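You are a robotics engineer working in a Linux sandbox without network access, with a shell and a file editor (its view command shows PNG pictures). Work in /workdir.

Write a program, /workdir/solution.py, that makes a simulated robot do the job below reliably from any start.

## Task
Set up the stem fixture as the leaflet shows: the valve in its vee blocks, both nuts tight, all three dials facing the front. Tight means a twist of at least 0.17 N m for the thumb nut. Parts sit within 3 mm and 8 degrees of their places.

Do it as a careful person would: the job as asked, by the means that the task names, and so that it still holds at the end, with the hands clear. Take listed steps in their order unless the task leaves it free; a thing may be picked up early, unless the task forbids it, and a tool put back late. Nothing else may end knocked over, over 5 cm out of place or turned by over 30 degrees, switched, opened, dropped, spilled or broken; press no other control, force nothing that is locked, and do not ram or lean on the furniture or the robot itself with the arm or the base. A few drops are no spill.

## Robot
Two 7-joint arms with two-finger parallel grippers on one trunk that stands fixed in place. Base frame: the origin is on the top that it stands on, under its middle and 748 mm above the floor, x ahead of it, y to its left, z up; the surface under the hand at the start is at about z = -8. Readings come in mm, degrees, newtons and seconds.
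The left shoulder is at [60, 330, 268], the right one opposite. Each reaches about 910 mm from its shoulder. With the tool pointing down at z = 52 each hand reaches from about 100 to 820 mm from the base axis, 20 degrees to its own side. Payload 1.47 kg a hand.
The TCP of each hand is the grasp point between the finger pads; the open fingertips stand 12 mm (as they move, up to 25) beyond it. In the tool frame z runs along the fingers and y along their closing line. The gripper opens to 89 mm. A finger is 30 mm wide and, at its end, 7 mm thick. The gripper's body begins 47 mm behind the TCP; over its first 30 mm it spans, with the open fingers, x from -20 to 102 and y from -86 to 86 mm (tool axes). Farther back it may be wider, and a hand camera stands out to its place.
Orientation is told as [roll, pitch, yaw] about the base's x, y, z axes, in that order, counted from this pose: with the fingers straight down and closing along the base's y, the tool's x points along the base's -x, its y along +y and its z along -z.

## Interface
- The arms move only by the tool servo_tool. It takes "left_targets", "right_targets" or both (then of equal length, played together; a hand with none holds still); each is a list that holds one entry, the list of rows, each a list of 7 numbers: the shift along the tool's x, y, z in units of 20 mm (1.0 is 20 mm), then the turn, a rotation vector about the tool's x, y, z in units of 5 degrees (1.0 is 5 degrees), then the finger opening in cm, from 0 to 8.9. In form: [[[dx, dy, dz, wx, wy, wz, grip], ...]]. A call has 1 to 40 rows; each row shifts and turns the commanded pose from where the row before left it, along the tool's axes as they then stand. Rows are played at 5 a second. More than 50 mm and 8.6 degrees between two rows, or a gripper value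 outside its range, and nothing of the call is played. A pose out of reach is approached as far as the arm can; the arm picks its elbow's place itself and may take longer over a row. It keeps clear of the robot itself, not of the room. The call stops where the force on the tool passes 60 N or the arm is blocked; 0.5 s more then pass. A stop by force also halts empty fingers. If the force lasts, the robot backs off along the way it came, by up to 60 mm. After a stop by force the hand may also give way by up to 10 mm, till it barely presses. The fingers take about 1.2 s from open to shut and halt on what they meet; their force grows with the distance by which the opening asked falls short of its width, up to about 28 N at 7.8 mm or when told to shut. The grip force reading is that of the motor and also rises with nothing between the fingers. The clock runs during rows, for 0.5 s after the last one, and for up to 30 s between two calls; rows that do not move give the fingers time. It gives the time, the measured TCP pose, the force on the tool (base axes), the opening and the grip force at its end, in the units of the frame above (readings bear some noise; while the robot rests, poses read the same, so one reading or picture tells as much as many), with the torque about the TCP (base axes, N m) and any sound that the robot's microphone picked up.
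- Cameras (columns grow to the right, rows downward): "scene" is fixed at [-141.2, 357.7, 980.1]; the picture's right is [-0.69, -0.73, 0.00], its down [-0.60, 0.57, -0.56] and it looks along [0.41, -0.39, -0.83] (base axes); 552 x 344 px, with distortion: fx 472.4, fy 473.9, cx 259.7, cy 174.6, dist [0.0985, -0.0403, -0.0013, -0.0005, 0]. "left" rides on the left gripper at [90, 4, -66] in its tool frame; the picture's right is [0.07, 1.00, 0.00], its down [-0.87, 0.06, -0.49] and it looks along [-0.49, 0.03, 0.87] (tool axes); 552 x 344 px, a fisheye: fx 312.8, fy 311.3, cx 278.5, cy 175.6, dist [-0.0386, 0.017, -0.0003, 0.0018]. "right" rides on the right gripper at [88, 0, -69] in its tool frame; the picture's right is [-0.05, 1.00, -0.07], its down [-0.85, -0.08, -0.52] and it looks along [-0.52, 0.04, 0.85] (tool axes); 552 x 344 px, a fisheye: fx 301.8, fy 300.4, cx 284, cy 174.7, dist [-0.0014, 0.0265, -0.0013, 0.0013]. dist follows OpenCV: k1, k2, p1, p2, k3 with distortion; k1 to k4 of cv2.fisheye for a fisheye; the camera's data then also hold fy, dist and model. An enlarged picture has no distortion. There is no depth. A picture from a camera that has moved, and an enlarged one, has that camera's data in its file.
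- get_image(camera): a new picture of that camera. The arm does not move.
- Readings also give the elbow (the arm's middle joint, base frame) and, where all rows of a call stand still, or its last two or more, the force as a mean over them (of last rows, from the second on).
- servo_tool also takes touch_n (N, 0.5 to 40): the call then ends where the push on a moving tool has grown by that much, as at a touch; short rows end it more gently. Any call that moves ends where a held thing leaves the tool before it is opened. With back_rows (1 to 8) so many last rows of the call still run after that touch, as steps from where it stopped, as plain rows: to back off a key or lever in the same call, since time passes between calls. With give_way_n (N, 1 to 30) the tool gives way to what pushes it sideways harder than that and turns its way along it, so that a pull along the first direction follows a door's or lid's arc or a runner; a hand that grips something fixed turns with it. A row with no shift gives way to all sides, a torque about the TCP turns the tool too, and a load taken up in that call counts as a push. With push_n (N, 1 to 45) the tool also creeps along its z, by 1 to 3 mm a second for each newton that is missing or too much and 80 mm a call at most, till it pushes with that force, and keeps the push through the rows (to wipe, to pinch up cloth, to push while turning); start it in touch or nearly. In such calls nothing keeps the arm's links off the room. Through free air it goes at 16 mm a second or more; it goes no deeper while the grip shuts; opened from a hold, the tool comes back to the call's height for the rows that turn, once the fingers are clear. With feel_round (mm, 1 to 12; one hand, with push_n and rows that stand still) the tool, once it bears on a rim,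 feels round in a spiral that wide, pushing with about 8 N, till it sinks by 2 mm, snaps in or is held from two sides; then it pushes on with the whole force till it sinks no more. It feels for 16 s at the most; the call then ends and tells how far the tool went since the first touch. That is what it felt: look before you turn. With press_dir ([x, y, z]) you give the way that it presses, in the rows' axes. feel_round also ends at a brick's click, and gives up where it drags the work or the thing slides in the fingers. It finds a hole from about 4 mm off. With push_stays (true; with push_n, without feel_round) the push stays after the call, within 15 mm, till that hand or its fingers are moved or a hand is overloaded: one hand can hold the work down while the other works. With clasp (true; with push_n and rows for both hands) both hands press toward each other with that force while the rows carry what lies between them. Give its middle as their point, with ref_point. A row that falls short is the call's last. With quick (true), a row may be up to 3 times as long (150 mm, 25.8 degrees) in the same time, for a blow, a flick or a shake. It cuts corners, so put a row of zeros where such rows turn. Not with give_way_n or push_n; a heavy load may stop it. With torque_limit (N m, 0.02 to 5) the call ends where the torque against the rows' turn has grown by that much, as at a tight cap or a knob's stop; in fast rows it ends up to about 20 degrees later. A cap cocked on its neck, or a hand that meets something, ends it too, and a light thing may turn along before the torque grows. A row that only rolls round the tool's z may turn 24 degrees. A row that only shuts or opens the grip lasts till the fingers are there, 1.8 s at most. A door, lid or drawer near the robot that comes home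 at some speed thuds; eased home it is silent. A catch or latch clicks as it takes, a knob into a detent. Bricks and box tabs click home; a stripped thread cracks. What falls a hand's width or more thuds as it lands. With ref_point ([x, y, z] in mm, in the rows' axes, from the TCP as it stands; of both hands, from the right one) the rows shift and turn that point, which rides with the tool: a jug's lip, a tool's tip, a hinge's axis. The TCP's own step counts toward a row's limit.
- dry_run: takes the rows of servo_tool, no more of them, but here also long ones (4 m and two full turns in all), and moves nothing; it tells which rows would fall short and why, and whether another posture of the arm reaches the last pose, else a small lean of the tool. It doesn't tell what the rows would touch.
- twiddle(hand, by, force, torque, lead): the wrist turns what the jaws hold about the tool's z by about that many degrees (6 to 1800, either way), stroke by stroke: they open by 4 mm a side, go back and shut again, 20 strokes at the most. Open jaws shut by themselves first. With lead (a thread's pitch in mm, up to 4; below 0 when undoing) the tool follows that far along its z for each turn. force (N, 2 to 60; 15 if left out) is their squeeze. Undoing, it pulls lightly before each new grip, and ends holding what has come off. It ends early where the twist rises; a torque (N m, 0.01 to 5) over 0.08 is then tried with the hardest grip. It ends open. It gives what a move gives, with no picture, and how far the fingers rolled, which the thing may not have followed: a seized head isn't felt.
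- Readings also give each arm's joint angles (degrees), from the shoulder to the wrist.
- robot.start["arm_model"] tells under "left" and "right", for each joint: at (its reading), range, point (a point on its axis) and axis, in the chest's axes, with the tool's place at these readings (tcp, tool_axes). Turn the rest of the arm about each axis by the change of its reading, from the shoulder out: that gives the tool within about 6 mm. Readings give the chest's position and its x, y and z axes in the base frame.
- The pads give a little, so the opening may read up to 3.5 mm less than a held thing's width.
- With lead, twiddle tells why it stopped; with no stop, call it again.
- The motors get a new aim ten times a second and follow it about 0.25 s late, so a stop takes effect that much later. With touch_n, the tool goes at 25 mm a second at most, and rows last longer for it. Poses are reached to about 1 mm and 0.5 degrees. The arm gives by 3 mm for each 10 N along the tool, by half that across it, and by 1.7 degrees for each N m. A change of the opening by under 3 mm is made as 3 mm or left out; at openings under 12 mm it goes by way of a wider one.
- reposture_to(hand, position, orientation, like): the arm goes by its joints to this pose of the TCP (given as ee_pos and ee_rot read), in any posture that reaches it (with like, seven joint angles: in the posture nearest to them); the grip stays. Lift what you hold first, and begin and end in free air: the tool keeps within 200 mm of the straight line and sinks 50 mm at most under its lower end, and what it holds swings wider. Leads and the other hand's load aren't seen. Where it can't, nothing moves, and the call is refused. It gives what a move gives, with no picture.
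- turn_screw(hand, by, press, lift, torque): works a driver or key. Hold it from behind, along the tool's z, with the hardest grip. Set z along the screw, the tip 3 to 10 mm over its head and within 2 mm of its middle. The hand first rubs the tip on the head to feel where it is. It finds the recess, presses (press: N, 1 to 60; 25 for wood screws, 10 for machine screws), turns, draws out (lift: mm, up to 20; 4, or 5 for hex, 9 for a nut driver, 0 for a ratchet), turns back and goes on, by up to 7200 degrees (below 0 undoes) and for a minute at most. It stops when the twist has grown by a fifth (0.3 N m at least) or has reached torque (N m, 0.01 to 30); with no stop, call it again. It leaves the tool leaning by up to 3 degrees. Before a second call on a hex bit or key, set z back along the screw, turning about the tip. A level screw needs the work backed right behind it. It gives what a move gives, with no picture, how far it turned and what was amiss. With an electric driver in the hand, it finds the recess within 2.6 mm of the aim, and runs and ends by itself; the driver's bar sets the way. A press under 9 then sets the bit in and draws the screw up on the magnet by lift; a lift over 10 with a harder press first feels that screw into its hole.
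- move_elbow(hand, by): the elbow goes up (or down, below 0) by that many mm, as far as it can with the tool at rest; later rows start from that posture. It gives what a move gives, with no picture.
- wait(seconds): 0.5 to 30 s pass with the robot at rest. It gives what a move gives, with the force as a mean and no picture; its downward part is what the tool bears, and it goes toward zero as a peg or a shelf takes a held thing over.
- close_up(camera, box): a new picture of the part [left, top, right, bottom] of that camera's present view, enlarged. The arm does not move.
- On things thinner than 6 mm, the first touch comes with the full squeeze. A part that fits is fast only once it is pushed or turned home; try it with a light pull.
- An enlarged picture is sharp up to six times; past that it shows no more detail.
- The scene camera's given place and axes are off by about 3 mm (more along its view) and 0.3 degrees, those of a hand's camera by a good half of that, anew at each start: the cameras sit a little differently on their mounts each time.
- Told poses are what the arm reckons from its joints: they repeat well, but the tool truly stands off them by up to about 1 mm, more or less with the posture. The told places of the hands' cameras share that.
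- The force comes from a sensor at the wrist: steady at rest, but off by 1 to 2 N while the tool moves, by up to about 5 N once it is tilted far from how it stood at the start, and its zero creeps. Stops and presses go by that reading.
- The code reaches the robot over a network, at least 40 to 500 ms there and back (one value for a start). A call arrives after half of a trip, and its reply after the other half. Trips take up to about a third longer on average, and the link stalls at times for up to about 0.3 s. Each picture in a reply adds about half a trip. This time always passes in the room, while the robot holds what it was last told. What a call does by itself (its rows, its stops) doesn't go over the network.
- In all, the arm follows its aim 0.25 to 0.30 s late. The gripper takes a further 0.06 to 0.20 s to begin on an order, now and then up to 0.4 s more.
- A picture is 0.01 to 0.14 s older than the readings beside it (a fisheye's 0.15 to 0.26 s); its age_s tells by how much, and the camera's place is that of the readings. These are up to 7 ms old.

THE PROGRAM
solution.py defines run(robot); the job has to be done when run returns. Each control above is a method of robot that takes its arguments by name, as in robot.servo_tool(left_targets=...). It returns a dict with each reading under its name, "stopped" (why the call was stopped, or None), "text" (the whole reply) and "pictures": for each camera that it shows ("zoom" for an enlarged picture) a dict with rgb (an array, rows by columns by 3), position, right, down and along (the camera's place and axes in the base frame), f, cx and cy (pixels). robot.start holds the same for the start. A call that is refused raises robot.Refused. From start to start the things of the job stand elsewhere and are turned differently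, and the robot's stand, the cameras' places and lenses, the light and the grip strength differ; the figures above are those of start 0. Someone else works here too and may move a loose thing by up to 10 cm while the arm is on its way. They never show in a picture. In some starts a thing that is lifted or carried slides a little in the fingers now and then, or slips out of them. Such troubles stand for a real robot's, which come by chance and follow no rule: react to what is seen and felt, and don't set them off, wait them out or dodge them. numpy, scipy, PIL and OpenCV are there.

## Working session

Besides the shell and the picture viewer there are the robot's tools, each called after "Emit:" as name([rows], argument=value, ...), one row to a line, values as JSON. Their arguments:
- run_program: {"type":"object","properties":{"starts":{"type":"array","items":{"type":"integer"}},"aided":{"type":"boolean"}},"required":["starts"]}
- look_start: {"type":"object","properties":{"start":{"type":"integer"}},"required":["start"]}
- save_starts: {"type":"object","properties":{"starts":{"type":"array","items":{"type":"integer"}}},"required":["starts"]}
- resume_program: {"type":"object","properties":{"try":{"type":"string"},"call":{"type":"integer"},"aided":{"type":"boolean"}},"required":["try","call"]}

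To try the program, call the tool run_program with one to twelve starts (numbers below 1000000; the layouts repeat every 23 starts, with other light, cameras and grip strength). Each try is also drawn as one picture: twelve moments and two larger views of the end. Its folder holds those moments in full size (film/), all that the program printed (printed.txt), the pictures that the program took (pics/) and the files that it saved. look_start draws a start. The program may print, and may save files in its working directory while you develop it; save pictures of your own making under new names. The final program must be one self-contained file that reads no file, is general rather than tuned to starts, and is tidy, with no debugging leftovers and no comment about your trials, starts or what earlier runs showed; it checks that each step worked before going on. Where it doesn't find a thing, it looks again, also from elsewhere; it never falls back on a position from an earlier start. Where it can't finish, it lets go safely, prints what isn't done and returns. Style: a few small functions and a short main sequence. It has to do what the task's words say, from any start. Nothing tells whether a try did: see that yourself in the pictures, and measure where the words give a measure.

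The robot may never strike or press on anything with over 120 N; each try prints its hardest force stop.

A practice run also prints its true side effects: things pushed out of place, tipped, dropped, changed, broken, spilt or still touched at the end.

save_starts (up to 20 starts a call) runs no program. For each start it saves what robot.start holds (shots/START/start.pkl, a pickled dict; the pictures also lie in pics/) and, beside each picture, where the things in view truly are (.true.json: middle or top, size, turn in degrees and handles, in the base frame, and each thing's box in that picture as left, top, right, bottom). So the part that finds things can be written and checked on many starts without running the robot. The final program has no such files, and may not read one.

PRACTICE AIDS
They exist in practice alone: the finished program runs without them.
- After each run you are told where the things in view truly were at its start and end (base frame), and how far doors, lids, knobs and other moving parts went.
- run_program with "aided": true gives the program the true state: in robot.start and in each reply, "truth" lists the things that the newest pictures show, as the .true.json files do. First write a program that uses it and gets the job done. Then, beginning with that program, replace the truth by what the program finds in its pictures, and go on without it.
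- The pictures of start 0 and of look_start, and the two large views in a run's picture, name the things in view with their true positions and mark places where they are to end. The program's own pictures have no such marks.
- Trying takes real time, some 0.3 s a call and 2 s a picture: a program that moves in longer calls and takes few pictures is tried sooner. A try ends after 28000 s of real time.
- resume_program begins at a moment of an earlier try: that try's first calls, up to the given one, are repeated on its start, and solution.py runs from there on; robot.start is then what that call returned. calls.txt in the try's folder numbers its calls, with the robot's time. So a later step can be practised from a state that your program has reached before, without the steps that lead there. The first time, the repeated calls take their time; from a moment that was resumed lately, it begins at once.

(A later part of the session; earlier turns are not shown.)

View /workdir/pics/m0.png

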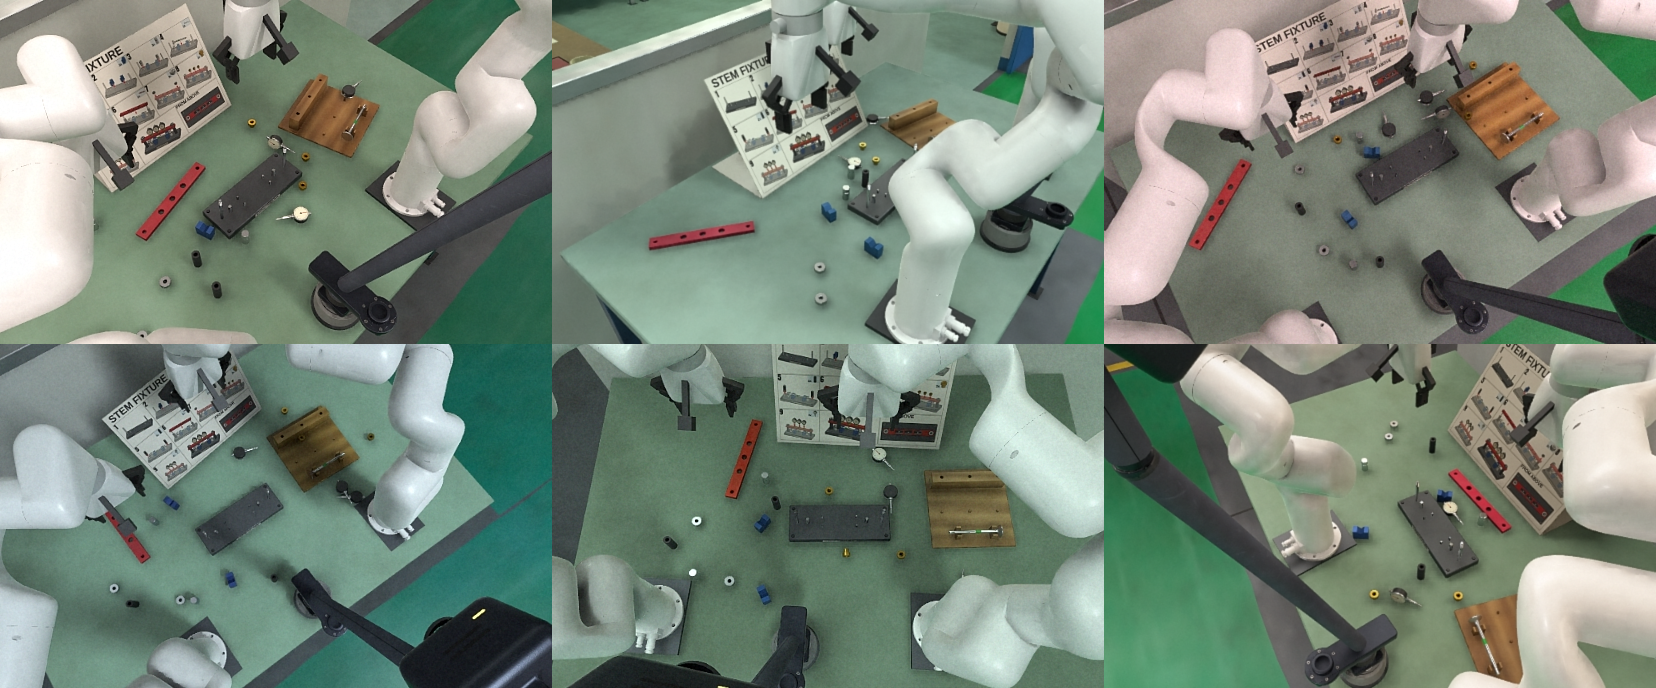

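View /workdir/pics/m1.png

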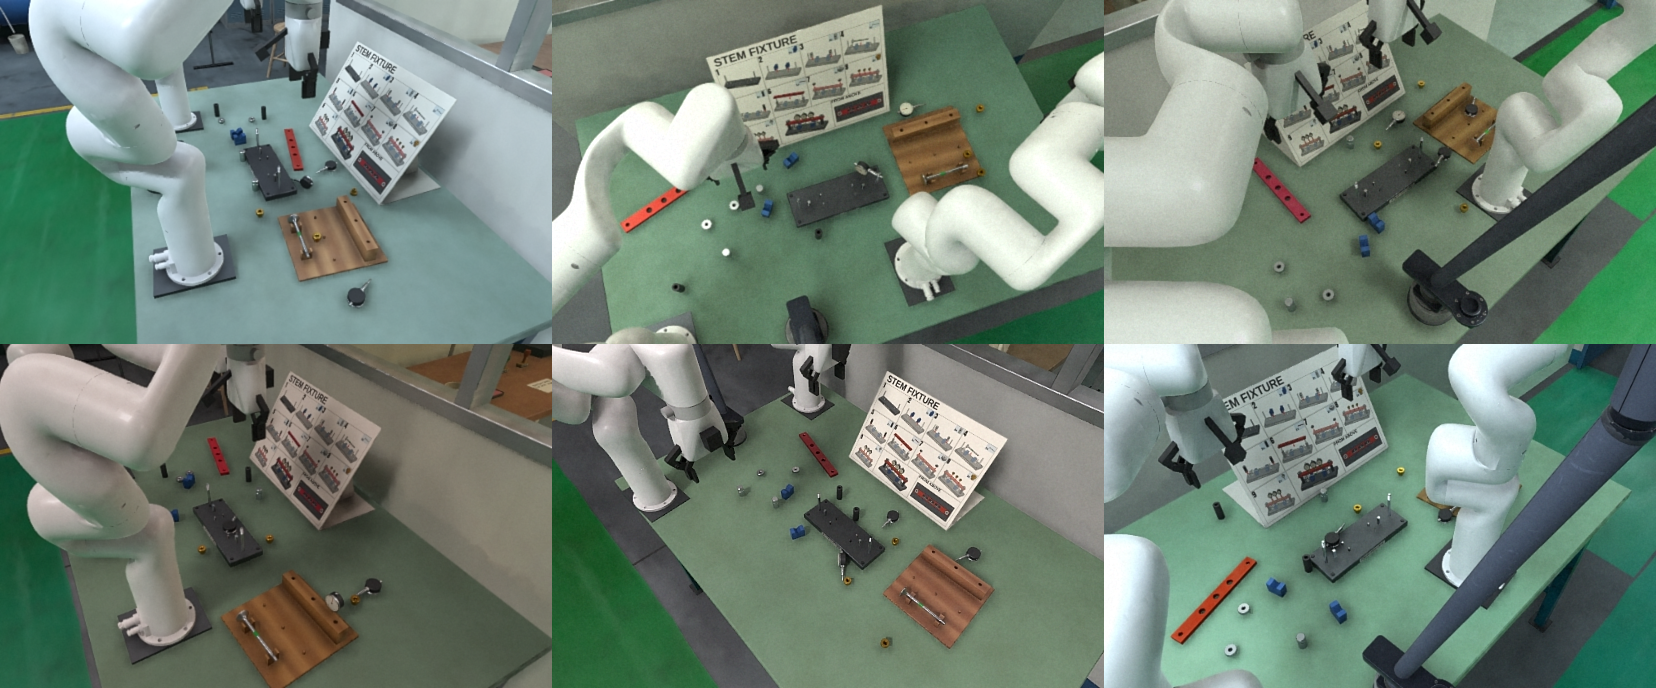

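View /workdir/pics/m2.png

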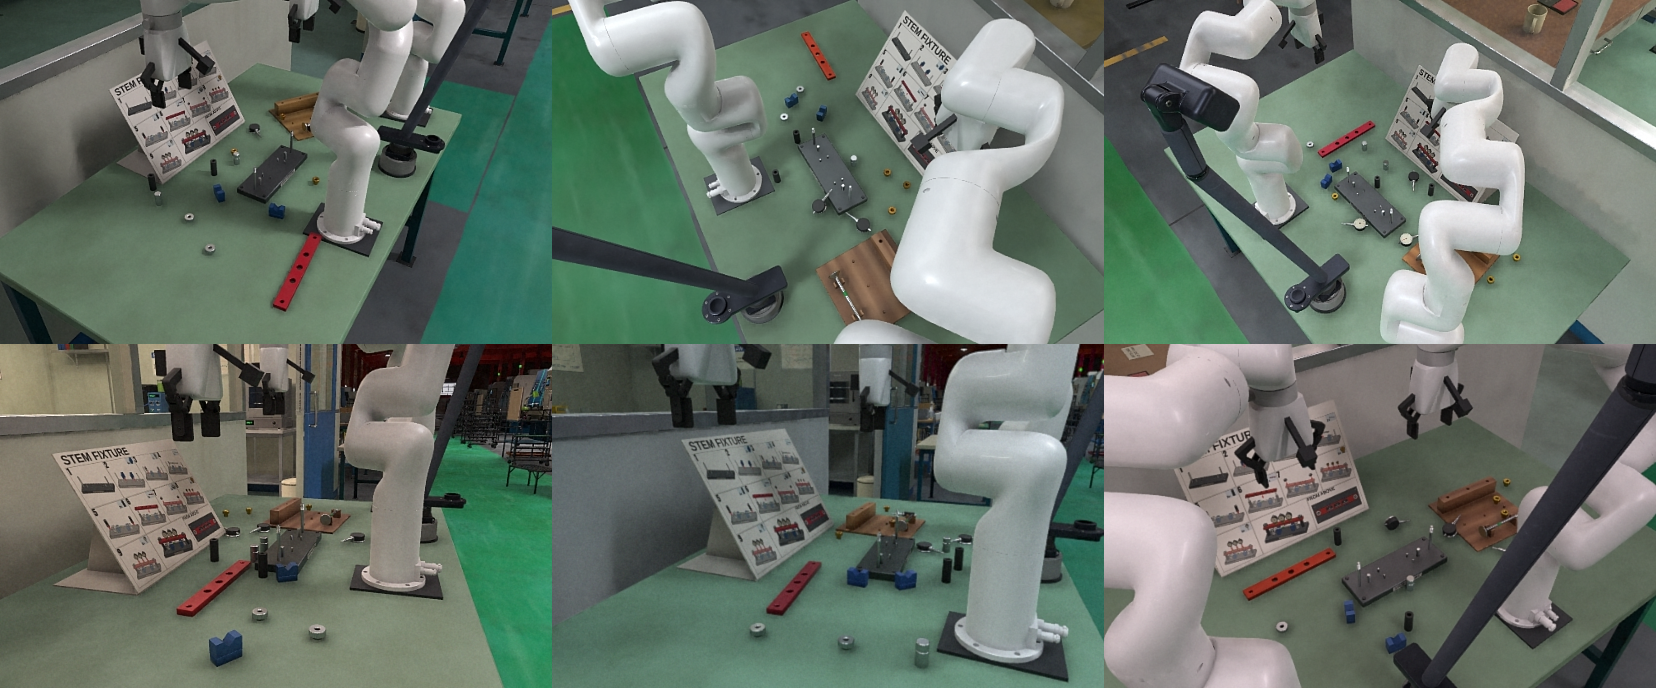

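View /workdir/pics/m3.png

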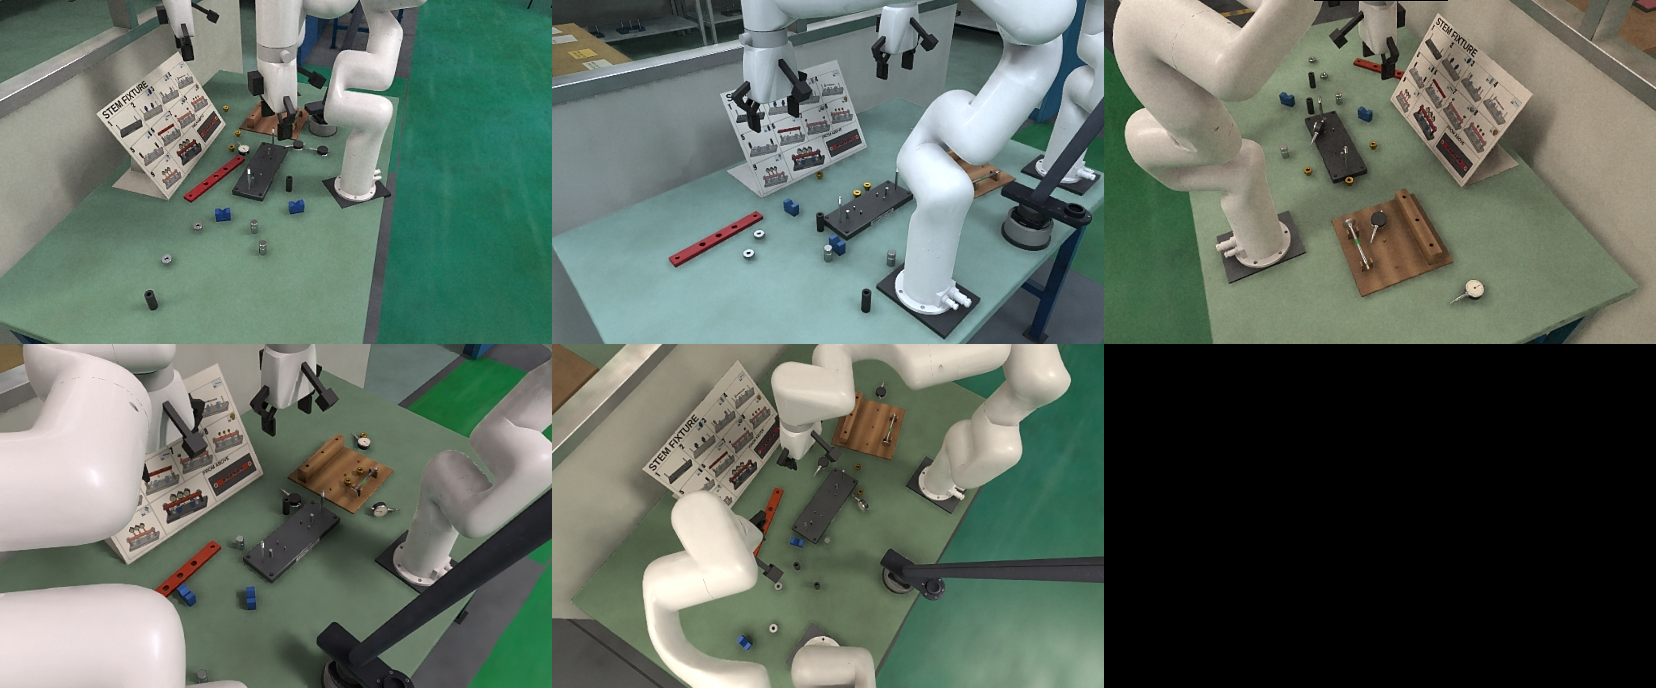

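```bash
cd /workdir; cat > tab.py <<'E'
import json,os,sys
def things(i):
    out={}
    for c in ('scene','left','right'):
        for t in json.load(open(f'shots/{i}/pics/000_{c}.true.json'))['things']:
            out[(t['name'],tuple(t['centre']))]=t
    return sorted(out.values(),key=lambda t:t['name'])
if __name__=='__main__':
  for nm in sys.argv[1:]:
    print(nm)
    for i in range(26):
        if not os.path.exists(f'shots/{i}'): continue
        print(i,' | '.join('%d,%d,%d y%d t%d %s'%(*t['centre'],t['yaw'],t['tilt'],'x'.join(str(int(s)) for s in t['size']) if k==0 else '') for k,t in enumerate([t for t in things(i) if t['name']==nm])))
E
python3 tab.py 'dial gauge' 'gauge bush' 'setting valve' 'gauge bridge' 'vee block' 'end stop' 'spacer pillar' 'thumb nut'; python3 -c "
from tab import *
print({t['name'] for i in range(40) if i!=9 for t in things(i)})"
```

```text
dial gauge
0 378,-207,6 y-146 t75 38x18x85 | 208,-81,1 y148 t90  | 382,-496,8 y-177 t90 
1 447,-25,-1 y85 t90 38x18x85 | 497,-267,-1 y133 t90  | 193,-178,-1 y-15 t90 
2 442,-127,7 y-108 t90 40x19x89 | 450,-282,7 y171 t90  | 394,-255,12 y-122 t75 
3 190,-268,13 y79 t98 38x18x85 | 479,-106,8 y161 t90  | 168,-272,8 y-36 t90 
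4 383,-214,-1 y93 t90 38x18x85 | 163,-385,-1 y83 t90  | 494,-194,-1 y-46 t90 
5 401,204,3 y-2 t90 38x18x85 | 157,68,7 y-41 t75  | 360,-268,10 y-53 t101 
6 379,-126,5 y139 t75 37x18x84 | 385,-505,0 y-57 t90  | 473,-80,0 y111 t90 
7 164,-473,5 y144 t90 40x19x90 | 483,-486,5 y0 t90  | 333,-290,39 y23 t105 
8 233,-319,10 y15 t100 39x18x88 | 420,-334,4 y-173 t90  | 290,-533,12 y-154 t90 
10 379,-504,49 y-80 t4 39x18x87 | 313,-120,22 y-45 t90  | 504,-474,3 y94 t90 
11 654,-123,10 y-31 t75 37x18x84 | 885,143,6 y155 t90  | 649,93,6 y-178 t90 
12 356,-190,21 y-168 t90 38x18x85 | 192,-442,7 y170 t97  | 218,-501,10 y33 t90 
13 200,-109,4 y73 t77 38x18x86 | 465,24,2 y49 t90  | 311,-217,10 y105 t90 
14 308,74,5 y25 t90 38x18x86 | 246,167,14 y-65 t103  | 472,-1,10 y-162 t75 
15 203,114,-1 y-138 t90 38x18x85 | 298,-40,-1 y72 t90  | 456,105,-1 y134 t90 
16 435,58,5 y-21 t90 40x19x91 | 512,91,5 y-128 t90  | 166,87,5 y-39 t90 
17 172,-147,4 y-43 t90 38x18x86 | 369,-330,9 y-62 t95  | 231,-44,4 y62 t90 
18 437,-268,9 y69 t75 38x18x85 | 191,-431,4 y-55 t90  | 340,-377,11 y-163 t102 
19 326,15,8 y3 t90 40x19x89 | 156,70,8 y-100 t90  | 86,123,8 y-126 t90 
20 501,-265,-1 y108 t90 39x18x87 | 170,129,-1 y11 t90  | 248,34,-1 y25 t90 
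21 290,-63,28 y-122 t75 39x18x87 | 310,-409,13 y138 t82  | 412,-639,4 y-87 t90 
22 423,-268,2 y-94 t90 38x18x85 | 436,-578,2 y77 t90  | 215,-405,7 y-111 t75 
23 411,-158,1 y2 t90 38x18x85 | 233,-127,6 y151 t75  | 407,-534,1 y-161 t90 
24 427,-32,-1 y99 t90 38x18x85 | 486,-269,-1 y131 t90  | 178,-135,4 y28 t75 
25 443,-119,7 y-105 t90 40x19x89 | 439,-338,7 y175 t90  | 418,-224,7 y-127 t90 
gauge bush
0 484,-202,1 y-180 t0 21x20x19 | 306,-226,1 y-104 t0  | 251,-157,1 y-40 t0 
1 385,-65,-1 y138 t0 21x20x19 | 80,-158,-1 y-54 t0  | 453,-104,-1 y78 t0 
2 473,13,8 y29 t0 22x21x20 | 466,-435,8 y-171 t0  | 339,-323,16 y-98 t0 
3 404,-270,16 y96 t0 21x20x19 | 513,-285,8 y-6 t0  | 280,-444,8 y86 t0 
4 231,-240,0 y-120 t0 21x20x19 | 392,-54,0 y148 t0  | 230,-106,0 y-85 t90 
5 549,-72,3 y39 t0 20x19x19 | 261,7,3 y166 t0  | 101,116,3 y-57 t0 
6 345,-345,8 y-30 t0 20x19x18 | 234,-218,1 y-26 t0  | 507,-205,1 y-95 t180 
7 235,-585,14 y157 t0 22x21x20 | 296,-572,14 y144 t0  | 415,-670,6 y-147 t0 
8 464,-502,4 y-5 t0 21x20x19 | 90,-231,4 y82 t0  | 390,-230,4 y171 t0 
10 206,-164,3 y171 t0 21x20x19 | 455,-488,3 y111 t0  | 381,-213,3 y-102 t0 
11 711,40,6 y-160 t0 20x19x18 | 870,-208,6 y-74 t0  | 696,-148,6 y-3 t0 
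12 387,-481,3 y148 t0 20x19x19 | 383,-297,3 y101 t0  | 345,-730,3 y-134 t0 
13 468,169,3 y43 t0 21x20x19 | 187,188,3 y58 t0  | 418,-84,10 y40 t0 
14 454,169,6 y29 t0 21x20x19 | 406,58,6 y85 t0  | 484,108,6 y153 t0 
15 477,-297,-1 y111 t0 20x19x19 | 223,233,-1 y12 t0  | 366,-290,-1 y-98 t0 
16 536,-139,5 y-118 t0 22x21x20 | 598,-89,5 y-121 t0  | 350,-236,5 y-28 t0 
17 370,-200,12 y97 t0 21x20x19 | 480,-52,4 y45 t0  | 443,-396,4 y-16 t0 
18 345,-544,12 y42 t0 20x19x19 | 291,-518,12 y27 t0  | 390,-635,5 y-132 t0 
19 315,-69,8 y-125 t0 22x21x20 | 362,9,8 y-52 t0  | 309,-254,8 y174 t0 
20 396,186,0 y-153 t0 21x20x19 | 542,197,0 y91 t0  | 402,137,0 y90 t0 
21 421,-155,5 y-140 t0 21x20x19 | 224,-170,5 y-44 t0  | 308,-249,5 y-7 t0 
22 347,-464,10 y151 t0 21x20x19 | 440,-598,3 y107 t0  | 344,-408,10 y94 t0 
23 484,-202,1 y-180 t0 21x20x19 | 306,-226,1 y-104 t0  | 251,-157,1 y-40 t0 
24 385,-65,-1 y138 t0 21x20x19 | 80,-158,-1 y-54 t0  | 453,-104,-1 y78 t0 
25 473,13,8 y29 t0 22x21x20 | 466,-435,8 y-170 t0  | 339,-322,16 y-98 t0 
setting valve
0 291,-403,20 y-91 t90 32x32x126
1 270,-281,18 y-128 t90 32x32x126
2 233,-425,27 y-111 t90 33x33x133
3 289,-276,27 y177 t90 32x32x126
4 297,-419,18 y7 t90 32x32x127
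5 234,-120,21 y-132 t90 32x32x125
6 305,-340,19 y-110 t90 31x31x125
7 263,-490,25 y-164 t90 34x34x133
8 194,-473,23 y-117 t90 33x33x130
10 211,-477,22 y-116 t90 33x33x130
11 885,-76,24 y-17 t90 31x31x125
12 125,-553,21 y-105 t90 32x32x126
13 283,-95,21 y-149 t90 32x32x128
14 190,-94,24 y-69 t90 32x32x128
15 268,-167,17 y-104 t90 32x32x125
16 247,-83,24 y175 t90 34x34x135
17 330,-214,23 y-111 t90 32x32x127
18 264,-475,23 y-114 t90 32x32x125
19 83,-68,28 y-154 t90 33x33x133
20 183,-116,18 y-122 t90 33x33x129
21 250,-444,23 y-113 t90 33x33x129
22 312,-441,21 y-106 t90 32x32x127
23 291,-403,20 y-90 t90 32x32x126
24 270,-281,18 y171 t90 32x32x126
25 233,-424,27 y-111 t90 33x33x133
gauge bridge
0 443,99,-2 y-74 t0 237x30x11
1 574,410,-4 y48 t0 237x30x11
2 483,351,4 y124 t0 250x31x12
3 494,320,5 y-178 t0 238x30x11
4 480,179,-4 y170 t0 238x30x11
5 487,207,-1 y88 t0 236x30x11
6 408,56,-3 y81 t0 235x30x11
7 444,263,2 y-72 t0 251x32x12
8 476,51,1 y175 t0 245x31x12
10 432,265,-1 y-102 t0 244x31x12
11 289,150,3 y-17 t0 235x30x11
12 446,99,-1 y-79 t0 237x30x11
13 102,507,-1 y92 t0 241x30x11
14 474,695,2 y89 t0 240x30x11
15 417,402,-4 y176 t0 236x30x11
16 394,443,1 y-94 t0 253x32x12
17 437,273,0 y-82 t0 240x30x11
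18 449,44,1 y90 t0 236x30x11
19 449,131,5 y-148 t0 250x31x12
20 517,553,-4 y91 t0 243x31x11
21 615,149,1 y127 t0 244x31x12
22 424,88,-1 y-84 t0 238x30x11
23 443,99,-2 y-74 t0 237x30x11
24 574,410,-4 y48 t0 237x30x11
25 482,352,4 y124 t0 250x31x12
vee block
0 266,415,8 y-97 t0 19x39x32 | 318,98,8 y-71 t0 
1 222,224,6 y-99 t0 19x39x32 | 371,187,6 y-112 t0 
2 265,102,15 y-81 t0 20x41x33 | 390,-44,15 y-34 t0 
3 179,154,15 y-107 t0 19x39x32 | 471,165,15 y-71 t0 
4 113,84,6 y-60 t0 19x39x32 | 292,108,6 y-126 t0 
5 163,281,10 y53 t0 19x39x32 | 411,259,10 y-134 t0 
6 248,142,7 y-85 t0 18x39x31 | 244,179,7 y-79 t0 
7 439,-100,13 y24 t0 20x42x34 | 327,3,13 y-126 t0 
8 217,-47,11 y-96 t0 19x40x33 | 194,16,11 y-125 t0 
10 178,4,10 y-114 t0 19x40x33 | 282,145,10 y-51 t0 
11 485,-132,13 y-24 t0 18x39x31 | 350,-47,13 y5 t0 
12 208,-44,9 y-102 t0 19x39x32 | 357,0,9 y-77 t0 
13 229,361,9 y-83 t0 19x40x32 | 404,368,9 y-129 t0 
14 308,537,13 y-77 t0 19x40x32 | 374,447,13 y-47 t0 
15 240,297,6 y-73 t0 19x39x32 | 304,327,6 y-100 t0 
16 272,375,12 y-59 t0 20x42x34 | 286,670,12 y143 t0 
17 238,187,11 y-43 t0 19x40x32 | 330,213,11 y-92 t0 
18 140,-36,11 y168 t0 19x39x32 | 263,-2,11 y-115 t0 
19 269,354,15 y-98 t0 20x41x33 | 474,306,15 y-104 t0 
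20 283,373,6 y-95 t0 19x40x33 | 474,360,6 y-85 t0 
21 266,134,11 y-141 t0 19x40x33 | 452,-31,11 y-148 t0 
22 367,111,9 y90 t0 19x39x32 | 263,16,9 y-129 t0 
23 266,415,8 y-97 t0 19x39x32 | 318,98,8 y-71 t0 
24 222,224,6 y-99 t0 19x39x32 | 371,187,6 y-112 t0 
25 265,102,15 y-81 t0 20x41x33 | 390,-44,15 y-34 t0 
end stop
0 509,274,11 y-79 t0 19x19x37 | 242,42,11 y67 t0 
1 375,105,9 y-50 t0 19x19x37 | 410,26,9 y-155 t0 
2 443,-40,17 y149 t0 20x20x39 | 162,152,17 y76 t0 
3 194,266,18 y-97 t0 19x19x37 | 454,234,18 y8 t0 
4 153,254,9 y-128 t0 19x19x37 | 417,114,9 y-75 t0 
5 291,474,12 y170 t0 19x19x37 | 445,145,12 y88 t0 
6 238,41,10 y57 t0 18x18x37 | 246,-109,10 y-165 t0 
7 383,7,16 y-77 t0 20x20x40 | 246,138,16 y-145 t0 
8 209,223,14 y-177 t0 19x19x39 | 447,-180,14 y50 t0 
10 447,-23,13 y-15 t0 19x19x38 | 44,141,13 y142 t0 
11 243,-145,16 y146 t0 18x18x37 | 357,-103,16 y-13 t0 
12 218,53,12 y5 t0 19x19x37 | 480,-271,12 y-139 t0 
13 440,205,12 y-1 t0 19x19x38 | 538,465,12 y-129 t0 
14 383,244,15 y-75 t0 19x19x38 | 150,485,15 y-63 t0 
15 429,212,9 y13 t0 19x19x37 | 433,325,9 y-149 t0 
16 372,288,15 y-29 t0 20x20x40 | 370,220,15 y179 t0 
17 155,435,14 y-36 t0 19x19x38 | 195,-64,14 y-85 t0 
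18 247,-159,14 y-85 t0 19x19x37 | 330,278,14 y-47 t0 
19 410,457,18 y-147 t0 20x20x39 | 407,382,18 y90 t0 
20 164,316,9 y108 t0 19x19x38 | 275,410,9 y119 t0 
21 409,69,14 y42 t0 19x19x38 | 190,-80,14 y-53 t0 
22 392,-67,12 y-92 t0 19x19x38 | 198,200,12 y72 t0 
23 509,274,11 y-79 t0 19x19x37 | 242,42,11 y67 t0 
24 375,105,9 y-50 t0 19x19x37 | 410,26,9 y-155 t0 
25 443,-39,17 y149 t0 20x20x39 | 162,152,17 y76 t0 
spacer pillar
0 273,158,17 y-9 t0 19x18x50 | 189,171,17 y163 t0 
1 361,34,15 y14 t0 19x18x50 | 224,74,15 y131 t0 
2 353,191,24 y-114 t0 20x19x52 | 133,95,24 y-84 t0 
3 287,404,24 y50 t0 19x18x50 | 109,55,24 y-9 t0 
4 227,325,15 y32 t0 19x18x50 | 346,78,15 y74 t0 
5 492,426,19 y154 t0 19x18x50 | 222,101,19 y33 t0 
6 200,350,16 y-78 t0 18x18x49 | 364,283,16 y-31 t0 
7 202,275,22 y-4 t0 20x19x53 | 215,-105,22 y170 t0 
8 226,322,20 y92 t0 19x18x51 | 510,163,20 y46 t0 
10 229,231,19 y136 t0 19x18x51 | 461,77,19 y-63 t0 
11 476,58,22 y-149 t0 18x18x49 | 570,30,22 y145 t0 
12 641,-56,18 y154 t0 19x18x50 | 347,-86,18 y-7 t0 
13 592,421,19 y-82 t0 19x18x51 | 473,283,19 y-36 t0 
14 266,393,22 y-95 t0 19x18x50 | 160,293,22 y129 t0 
15 357,176,15 y70 t0 19x18x50 | 464,35,15 y-150 t0 
16 325,371,22 y48 t0 20x19x53 | 464,307,22 y-51 t0 
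17 166,125,20 y48 t0 19x18x50 | 153,45,20 y-1 t0 
18 474,-105,20 y-141 t0 19x18x50 | 162,-87,20 y92 t0 
19 254,265,25 y51 t0 20x19x52 | 690,505,25 y35 t0 
20 366,353,16 y-31 t0 19x18x51 | 119,450,16 y-45 t0 
21 364,182,21 y101 t0 19x18x51 | 316,64,21 y169 t0 
22 65,-41,18 y-18 t0 19x18x50 | 395,-226,18 y48 t0 
23 273,158,17 y-9 t0 19x18x50 | 189,171,17 y163 t0 
24 361,34,15 y14 t0 19x18x50 | 224,74,15 y131 t0 
25 353,192,24 y-114 t0 20x19x52 | 133,95,24 y-84 t0 
thumb nut
0 223,340,-1 y-143 t0 24x23x14 | 284,237,-1 y113 t0 
1 242,399,-3 y-122 t0 24x23x14 | 290,335,-3 y-57 t0 
2 234,194,5 y-94 t0 26x24x15 | 454,140,5 y59 t0 
3 220,298,6 y-81 t0 24x23x14 | 358,426,6 y152 t0 
4 143,171,-3 y-77 t0 24x23x14 | 291,275,-3 y-49 t0 
5 455,574,1 y-53 t0 24x23x14 | 412,537,1 y27 t0 
6 208,295,-2 y-36 t0 24x23x14 | 316,273,-2 y167 t0 
7 367,87,3 y-88 t0 26x24x15 | 340,170,3 y-72 t0 
8 169,152,2 y-104 t0 25x24x14 | 299,185,2 y-102 t0 
10 264,180,1 y-29 t0 25x24x14 | 303,198,1 y-57 t0 
11 293,41,4 y-145 t0 24x23x14 | 219,-47,4 y7 t0 
12 317,157,1 y-121 t0 24x23x14 | 374,80,1 y-84 t0 
13 427,483,0 y-105 t0 25x23x14 | 319,552,0 y-120 t0 
14 262,490,4 y-71 t0 25x23x14 | 354,573,4 y-43 t0 
15 166,488,-3 y-112 t0 24x23x14 | 301,466,-3 y106 t0 
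16 170,582,3 y-114 t0 26x25x15 | 275,548,3 y-123 t0 
17 269,437,2 y-78 t0 25x23x14 | 411,459,2 y-59 t0 
18 318,135,2 y-112 t0 24x23x14 | 221,243,2 y-82 t0 
19 548,316,6 y-162 t0 26x24x15 | 643,396,6 y-168 t0 
20 451,481,-3 y-57 t0 25x24x14 | 411,538,-3 y-89 t0 
21 413,210,2 y-60 t0 25x24x14 | 410,311,2 y68 t0 
22 160,234,0 y-62 t0 24x23x14 | 327,267,0 y69 t0 
23 223,340,-1 y-143 t0 24x23x14 | 284,237,-1 y113 t0 
24 242,399,-3 y-122 t0 24x23x14 | 290,335,-3 y-57 t0 
25 234,194,5 y-94 t0 26x24x15 | 454,140,5 y59 t0 
{'gauge bridge', 'spacer pillar', 'gauge bush', 'end stop', 'thumb nut', 'vee block', 'dial gauge', 'setting valve'}
```

Emit:
look_start(start=4)

```text
t: 0.0
left_ee_pos: [422.4, 189.0, 311.7]
left_ee_rot: [0.0, 0.0, 0.0]
left_wrist_force: [0.0, 0.0, 0.0]
left_moment: [0.0, 0.0, 0.0]
left_grip_width: 88.8
left_gripper_force: 0.0
left_joint angles: [72.4, -25.0, -41.9, 120.5, -16.7, 79.2, -143.5]
left_elbow: [67.0, 425.1, 549.9]
right_ee_pos: [371.7, -124.6, 372.2]
right_ee_rot: [0.0, -0.1, 0.0]
right_wrist_force: [0.0, 0.0, 0.0]
right_moment: [0.0, 0.0, 0.0]
right_grip_width: 88.8
right_gripper_force: 0.1
right_joint angles: [58.0, -21.3, -19.3, 113.0, -7.0, 87.0, -139.8]
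right_elbow: [43.1, -390.0, 559.1]
chest position: [0.2, 0.0, 267.9]
chest axes: [[1.0, 0.0, 0.0], [0.0, 1.0, 0.0], [0.0, 0.0, 1.0]]
pictures: runs/003_start4/pics/000_scene.png, runs/003_start4/pics/000_right.png, runs/003_start4/pics/000_left.png
```

View /workdir/runs/003_start4/pics/000_scene.png

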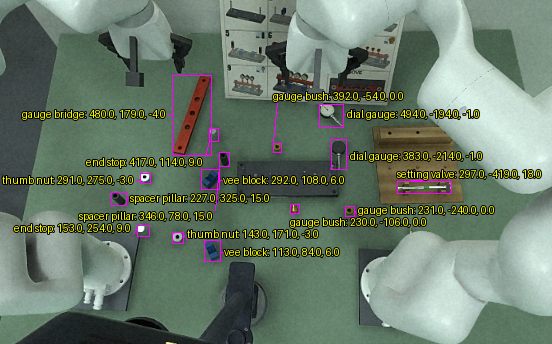

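```bash
cd /workdir; mkdir -p dev; cat > dev/base0.py <<'E'
import numpy as np, cv2, pickle, time
from scipy.spatial.transform import Rotation as Rot
DOWN=np.diag([-1.,1,-1])
def rz(d): return Rot.from_euler('z',d,degrees=True).as_matrix()
def ry(d): return Rot.from_euler('y',d,degrees=True).as_matrix()
def rx(d): return Rot.from_euler('x',d,degrees=True).as_matrix()
class Arm:
    def __init__(s,robot,side):
        s.robot,s.side=robot,side; s.g=88.; s.read(robot.start)
    def read(s,r):
        s.r=r; s.p=np.array(r[s.side+'_ee_pos'],float)
        s.R=Rot.from_euler('xyz',r[s.side+'_ee_rot'],degrees=True).as_matrix()@DOWN
    def rows(s,p,R,g,step=45,turn=8):
        rv=Rot.from_matrix(s.R.T@R).as_rotvec(); d=np.array(p,float)-s.p
        n=max(1,int(np.ceil(max(np.linalg.norm(d)/step,np.degrees(np.linalg.norm(rv))/turn))))
        out=[];Rk=s.R
        for k in range(n):
            out.append([*(Rk.T@d/n/20),*(np.degrees(rv)/n/5),g/10]); Rk=Rk@Rot.from_rotvec(rv/n).as_matrix()
        return [[float(x) for x in r] for r in out]
    def go(s,p,R=None,g=None,step=45,**kw):
        if g is not None: s.g=g
        r=s.robot.servo_tool(**{s.side+'_targets':[s.rows(p,s.R if R is None else R,s.g,step)]},**kw); s.read(r); return r
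def proj(c,P):
    d=np.atleast_2d(P)-c['position']; x=d@c['right'];y=d@c['down'];z=d@c['along']
    x=x/z;y=y/z; k=c.get('dist'); r=np.hypot(x,y)+1e-12
    if c.get('model')=='fisheye':
        t=np.arctan(r); s=t*(1+k[0]*t**2+k[1]*t**4+k[2]*t**6+k[3]*t**8)/r; x=x*s;y=y*s
    elif c.get('model')=='radial':
        s=1+k[0]*r**2+k[1]*r**4; x,y=x*s+2*k[2]*x*y+k[3]*(r*r+2*x*x),y*s+k[2]*(r*r+2*y*y)+2*k[3]*x*y
    return np.stack([c['cx']+c['f']*x,c['cy']+c.get('fy',c['f'])*y],-1)
E
cat dev/base0.py > solution.py; cat >> solution.py <<'E'
def run(robot):
    L=Arm(robot,'left');R=Arm(robot,'right')
    r=L.go([350,450,330]); print(r['text'], r['pictures'].keys())
    r=R.go([440,-70,250],ry(-20)@DOWN); print(r['text'], r['pictures'].keys())
    r=robot.get_image(camera='right'); print(r['text'], r.keys())
    for y in (0,86,172):
        for x in (92,184,276):
            r=robot.close_up(camera='right',box=[x,y,x+184,y+115]); 
    print(r['text'],{a:(b if a!='rgb' else b.shape) for a,b in r['pictures']['zoom'].items()})
    r=R.go([280,-60,160],ry(10)@DOWN)
    r=robot.get_image(camera='right')
    for x in (0,138,276):
        r=robot.close_up(camera='right',box=[x,60,x+276,232]); 
    r=R.go([330,-420,200],ry(10)@DOWN)
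    r=robot.get_image(camera='right')
    r=robot.close_up(camera='right',box=[0,0,552,344]); print(r['text'],{a:(b if a!='rgb' else b.shape) for a,b in r['pictures']['zoom'].items()})
    r=robot.close_up(camera='right',box=[150,50,400,300]); print(r['text'],{a:(b if a!='rgb' else b.shape) for a,b in r['pictures']['zoom'].items()})
    r=robot.get_image(camera='scene')
    r=robot.close_up(camera='scene',box=[40,0,240,200])
    r=robot.close_up(camera='scene',box=[190,130,330,250])
    r=robot.close_up(camera='scene',box=[270,60,390,160])
E
```

```text
(no output)
```

Emit:
run_program(starts=[0], aided=true)

```text
start 0: the program ran to its end; ended at 14 s after 25 calls; force stops 0; side effects: none; picture: runs/004_start0/film.png
truly, at the start (base frame, mm): vee block middle [266.0, 415.0, 8.0], turned -97.0 degrees; end stop middle [509.0, 274.0, 11.0], turned -79.0 degrees; spacer pillar middle [273.0, 158.0, 17.0], turned -9.0 degrees; vee block middle [318.0, 98.0, 8.0], turned -71.0 degrees; end stop middle [242.0, 42.0, 11.0], turned 67.0 degrees; spacer pillar middle [189.0, 171.0, 17.0], turned 163.0 degrees; gauge bridge middle [443.0, 99.0, -2.0], turned -74.0 degrees; setting valve middle [291.0, -403.0, 20.0], turned -91.0 degrees; gauge bush middle [484.0, -202.0, 1.0], turned -180.0 degrees; dial gauge middle [378.0, -207.0, 6.0], turned -146.0 degrees; gauge bush middle [306.0, -226.0, 1.0], turned -104.0 degrees; dial gauge middle [208.0, -81.0, 1.0], turned 148.0 degrees; gauge bush middle [251.0, -157.0, 1.0], turned -40.0 degrees; dial gauge middle [382.0, -496.0, 8.0], turned -177.0 degrees; thumb nut middle [223.0, 340.0, -1.0], turned -143.0 degrees; thumb nut middle [284.0, 237.0, -1.0], turned 113.0 degrees
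truly, at the end (base frame, mm): vee block middle [266.0, 415.0, 8.0], turned -97.0 degrees; end stop middle [509.0, 274.0, 11.0], turned -79.0 degrees; spacer pillar middle [273.0, 158.0, 17.0], turned -9.0 degrees; vee block middle [318.0, 98.0, 8.0], turned -71.0 degrees; end stop middle [242.0, 42.0, 11.0], turned 67.0 degrees; spacer pillar middle [189.0, 171.0, 17.0], turned 163.0 degrees; gauge bridge middle [443.0, 99.0, -2.0], turned -74.0 degrees; setting valve middle [291.0, -403.0, 20.0], turned -91.0 degrees; gauge bush middle [484.0, -202.0, 1.0], turned -180.0 degrees; dial gauge middle [378.0, -207.0, 6.0], turned -146.0 degrees; gauge bush middle [306.0, -226.0, 1.0], turned -104.0 degrees; dial gauge middle [208.0, -81.0, 1.0], turned 148.0 degrees; gauge bush middle [251.0, -157.0, 1.0], turned -40.0 degrees; dial gauge middle [382.0, -496.0, 8.0], turned -177.0 degrees; thumb nut middle [223.0, 340.0, -1.0], turned -143.0 degrees; thumb nut middle [284.0, 237.0, -1.0], turned 113.0 degrees
t: 1.8
left_ee_pos: [349.2, 450.5, 329.7]
left_ee_rot: [-0.4, 0.0, 0.1]
left_wrist_force: [-0.2, -0.1, -0.2]
left_moment: [0.03, -0.01, 0.02]
left_grip_width: 88.8
left_gripper_force: 0.0
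left_joint angles: [46.8, -53.2, -42.7, 127.0, -32.8, 96.1, -166.1]
left_elbow: [-59.0, 509.0, 475.0]
right_ee_pos: [376.7, -106.5, 348.5]
right_ee_rot: [0.0, -0.1, 0.1]
right_wrist_force: [0.0, 0.0, 0.2]
right_moment: [0.0, 0.01, 0.0]
right_grip_width: 88.8
right_gripper_force: 0.0
right_joint angles: [54.1, -18.3, -15.7, 115.0, -4.9, 82.7, -140.2]
right_elbow: [46.0, -374.0, 561.9]
left joints allow a turn about the tool's z of: [60.0, -360.0]
chest position: [0.1, -0.1, 268.0]
chest axes: [[1.0, 0.0, 0.0], [0.0, 1.0, 0.0], [0.0, 0.0, 1.0]] dict_keys([])
t: 3.9
left_ee_pos: [349.8, 449.4, 330.3]
left_ee_rot: [-0.1, 0.0, 0.1]
left_wrist_force: [0.1, 0.1, 0.0]
left_moment: [0.01, 0.01, 0.01]
left_grip_width: 88.8
left_gripper_force: 0.1
left_joint angles: [46.9, -52.8, -42.6, 126.8, -32.8, 96.1, -166.0]
left_elbow: [-57.0, 507.9, 476.1]
right_ee_pos: [440.1, -70.5, 250.3]
right_ee_rot: [0.0, -19.8, -0.3]
right_wrist_force: [0.3, 0.0, 0.0]
right_moment: [0.0, 0.03, -0.02]
right_grip_width: 88.8
right_gripper_force: 0.0
right_joint angles: [51.1, -13.3, -11.4, 132.1, -20.8, 47.3, -127.8]
right_elbow: [57.1, -349.9, 565.1]
right joints allow a turn about the tool's z of: [310.0, -50.0]
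chest position: [0.1, -0.1, 268.0]
chest axes: [[1.0, 0.0, 0.0], [0.0, 1.0, 0.0], [0.0, 0.0, 1.0]] dict_keys([])
taken dict_keys(['stopped', 'text', 'taken', 'truth', 'pictures'])
2.54 times; it has an f, cx and cy of its own {'position': array([332.5, -68.9, 284.3]), 'right': array([0.0252, 0.9958, 0.088 ]), 'down': array([ 0.6261, -0.0844,  0.7751]), 'along': array([ 0.7792,  0.0356, -0.6257]), 'f': 765.5, 'cx': 21.0, 'cy': 109.6, 'age_s': 0.209, 'rgb': (552, 552, 3)}
0.62 times; it has an f, cx and cy of its own {'position': array([ 254.3, -418. ,  282.7]), 'right': array([0.0582, 0.996 , 0.0667]), 'down': array([ 0.9279, -0.0787,  0.3644]), 'along': array([ 0.3683,  0.0406, -0.9289]), 'f': 186.8, 'cx': 290.4, 'cy': 279.5, 'age_s': 0.212, 'rgb': (552, 552, 3)}
1.93 times; it has an f, cx and cy of its own {'position': array([ 254.3, -418.1,  282.8]), 'right': array([0.0584, 0.996 , 0.0667]), 'down': array([ 0.9279, -0.0789,  0.3645]), 'along': array([ 0.3683,  0.0406, -0.9288]), 'f': 581.7, 'cx': 298.0, 'cy': 275.0, 'age_s': 0.182, 'rgb': (552, 552, 3)}
```

```bash
cd /workdir; ls runs/004_start0 runs/004_start0/*/; cat runs/004_start0/calls.txt; cat > mont.py <<'E'
import sys
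from PIL import Image
def mont(out,files,cols,scale=1):
    ims=[Image.open(f).convert('RGB') if isinstance(f,str) else Image.fromarray(f) for f in files]
    ims=[i.resize((int(i.width*scale),int(i.height*scale)),Image.LANCZOS) for i in ims]
    w=max(i.width for i in ims);h=max(i.height for i in ims)
    M=Image.new('RGB',(w*min(cols,len(ims)),h*((len(ims)+cols-1)//cols)))
    for k,i in enumerate(ims): M.paste(i,((k%cols)*w,(k//cols)*h))
    M.save(out)
if __name__=='__main__':
    mont('pics/v.png',sys.argv[3:],int(sys.argv[1]),float(sys.argv[2]))
E
python3 mont.py 3 1 $(ls runs/004_start0/pics/*zoom.png | head -9)
```

```text
runs/004_start0:
calls.txt
film
film.png
pics
printed.txt
solution.py

runs/004_start0/film/:
00_0s.png
01_0s.png
02_5s.png
03_5s.png
04_5s.png
05_13s.png
06_13s.png
07_13s.png
08_13s.png
09_13s.png
10_14s.png
11_14s.png

runs/004_start0/pics/:
000_left.json
000_left.png
000_right.json
000_right.png
000_scene.json
000_scene.png
003_right.json
003_right.png
004_zoom.json
004_zoom.png
005_zoom.json
005_zoom.png
006_zoom.json
006_zoom.png
007_zoom.json
007_zoom.png
009_zoom.json
009_zoom.png
010_zoom.json
010_zoom.png
011_zoom.json
011_zoom.png
012_zoom.json
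012_zoom.png
013_zoom.json
013_zoom.png
015_right.json
015_right.png
016_zoom.json
016_zoom.png
017_zoom.json
017_zoom.png
018_zoom.json
018_zoom.png
021_right.json
021_right.png
022_zoom.json
022_zoom.png
023_zoom.json
023_zoom.png
024_scene.json
024_scene.png
025_zoom.json
025_zoom.png
026_zoom.json
026_zoom.png
027_zoom.json
027_zoom.png
1 1.8 s servo_tool
2 3.9 s servo_tool
3 4.1 s get_image
4 4.3 s close_up
5 4.6 s close_up
6 4.8 s close_up
7 5.0 s close_up
8 5.3 s close_up
9 5.5 s close_up
10 5.8 s close_up
11 6.0 s close_up
12 6.3 s close_up
13 8.1 s servo_tool
14 8.2 s get_image
15 8.6 s close_up
16 8.9 s close_up
17 9.1 s close_up
18 12.6 s servo_tool
19 12.7 s get_image
20 13.0 s close_up
21 13.2 s close_up
22 13.5 s get_image
23 13.8 s close_up
24 14.0 s close_up
25 14.2 s close_up
```

View /workdir/pics/v.png

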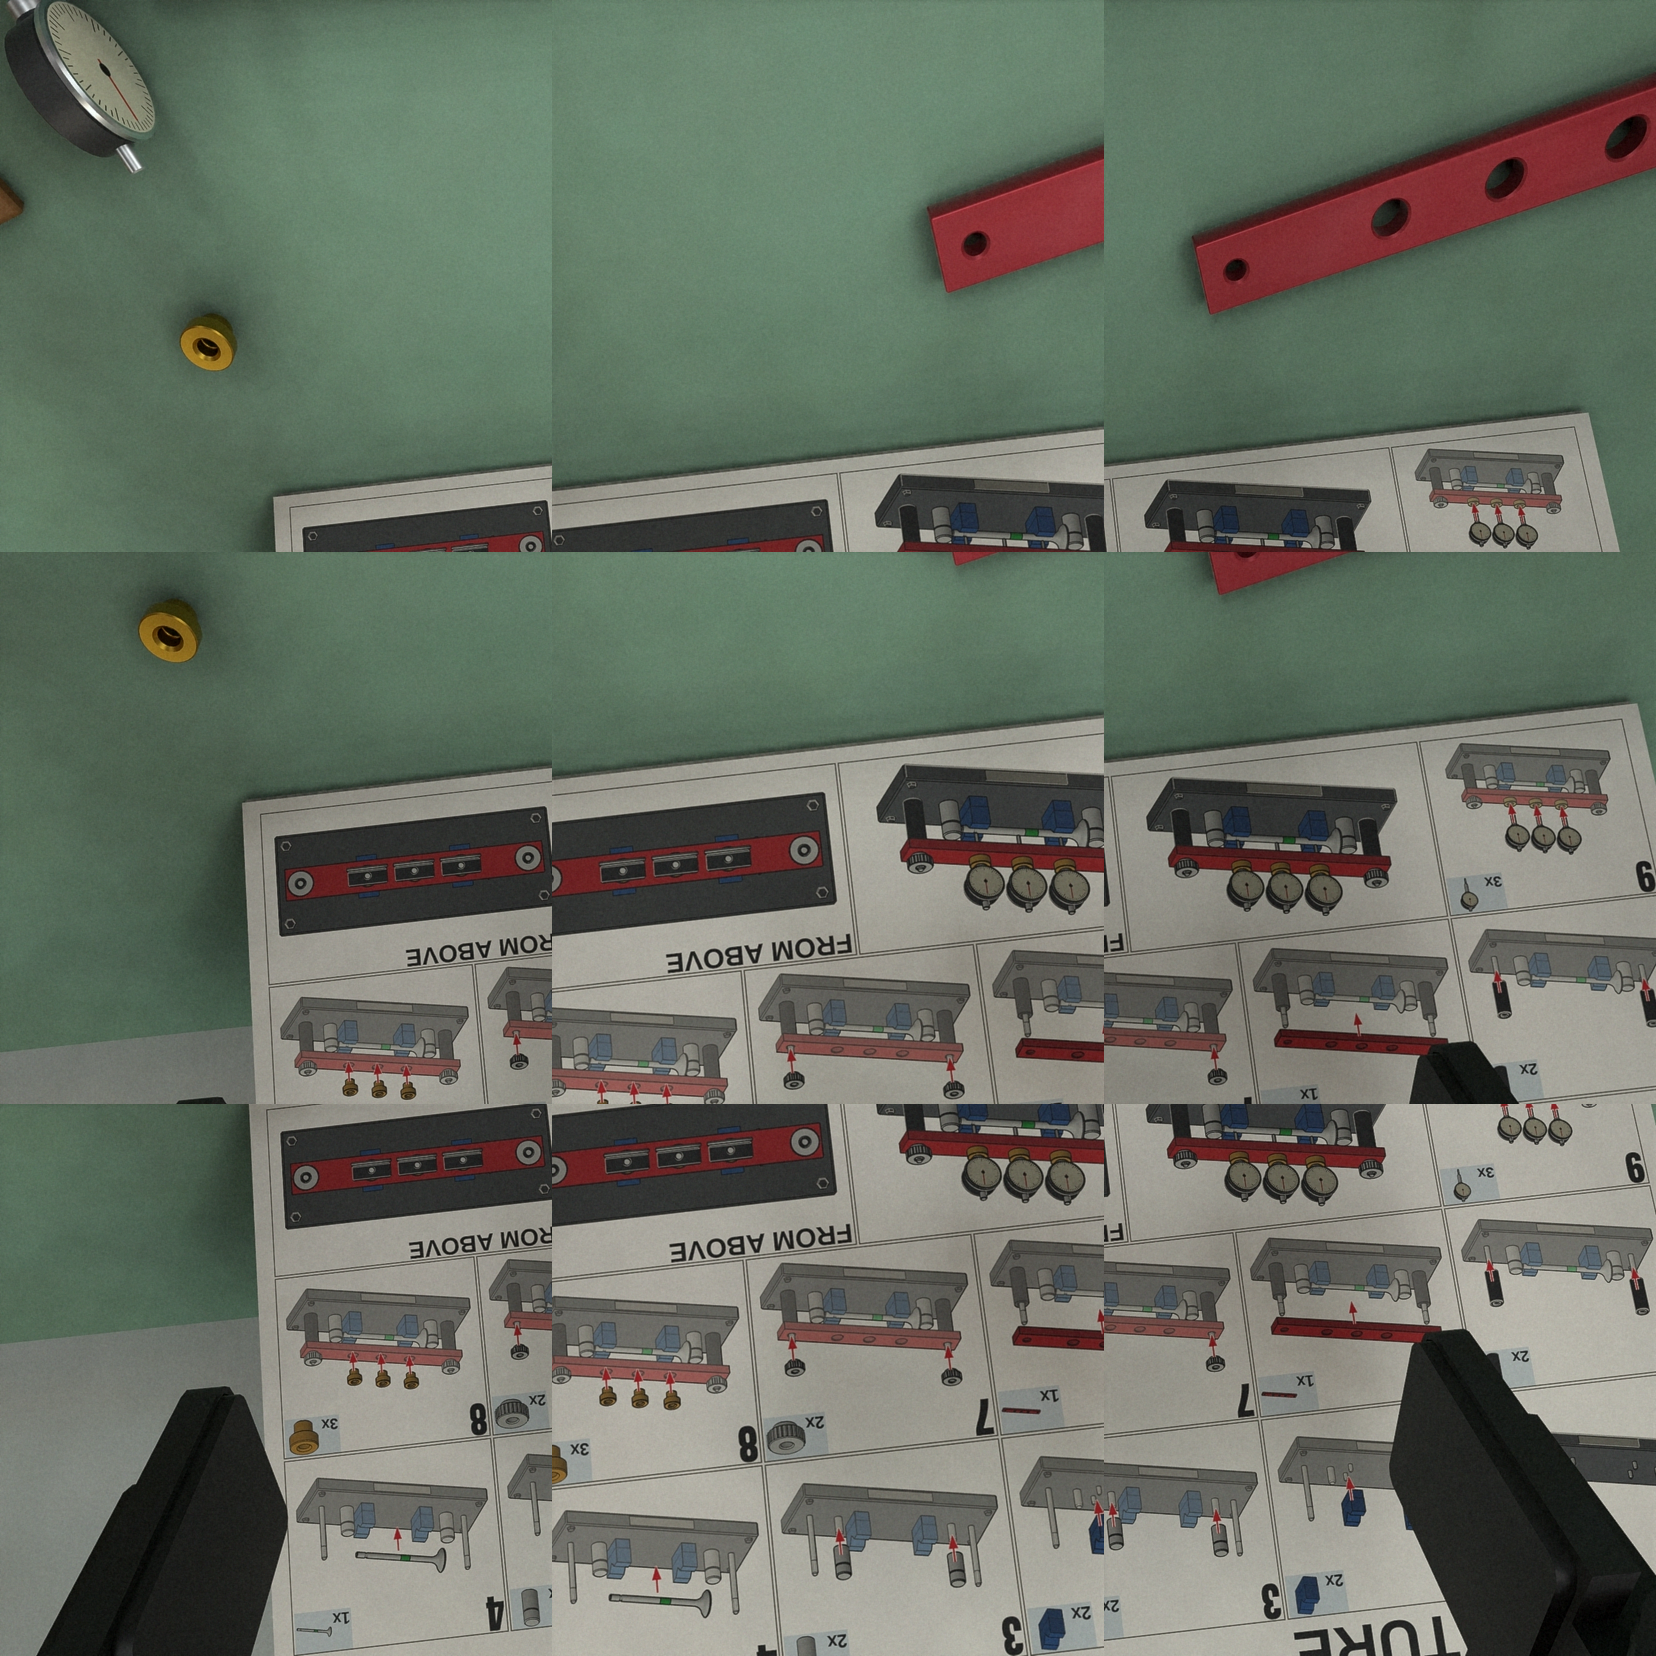

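```bash
cd /workdir; P=runs/004_start0/pics; python3 mont.py 3 1 $P/016_zoom.png $P/017_zoom.png $P/018_zoom.png $P/022_zoom.png $P/023_zoom.png $P/015_right.png $P/025_zoom.png $P/026_zoom.png $P/027_zoom.png
```

```text
(no output)
```

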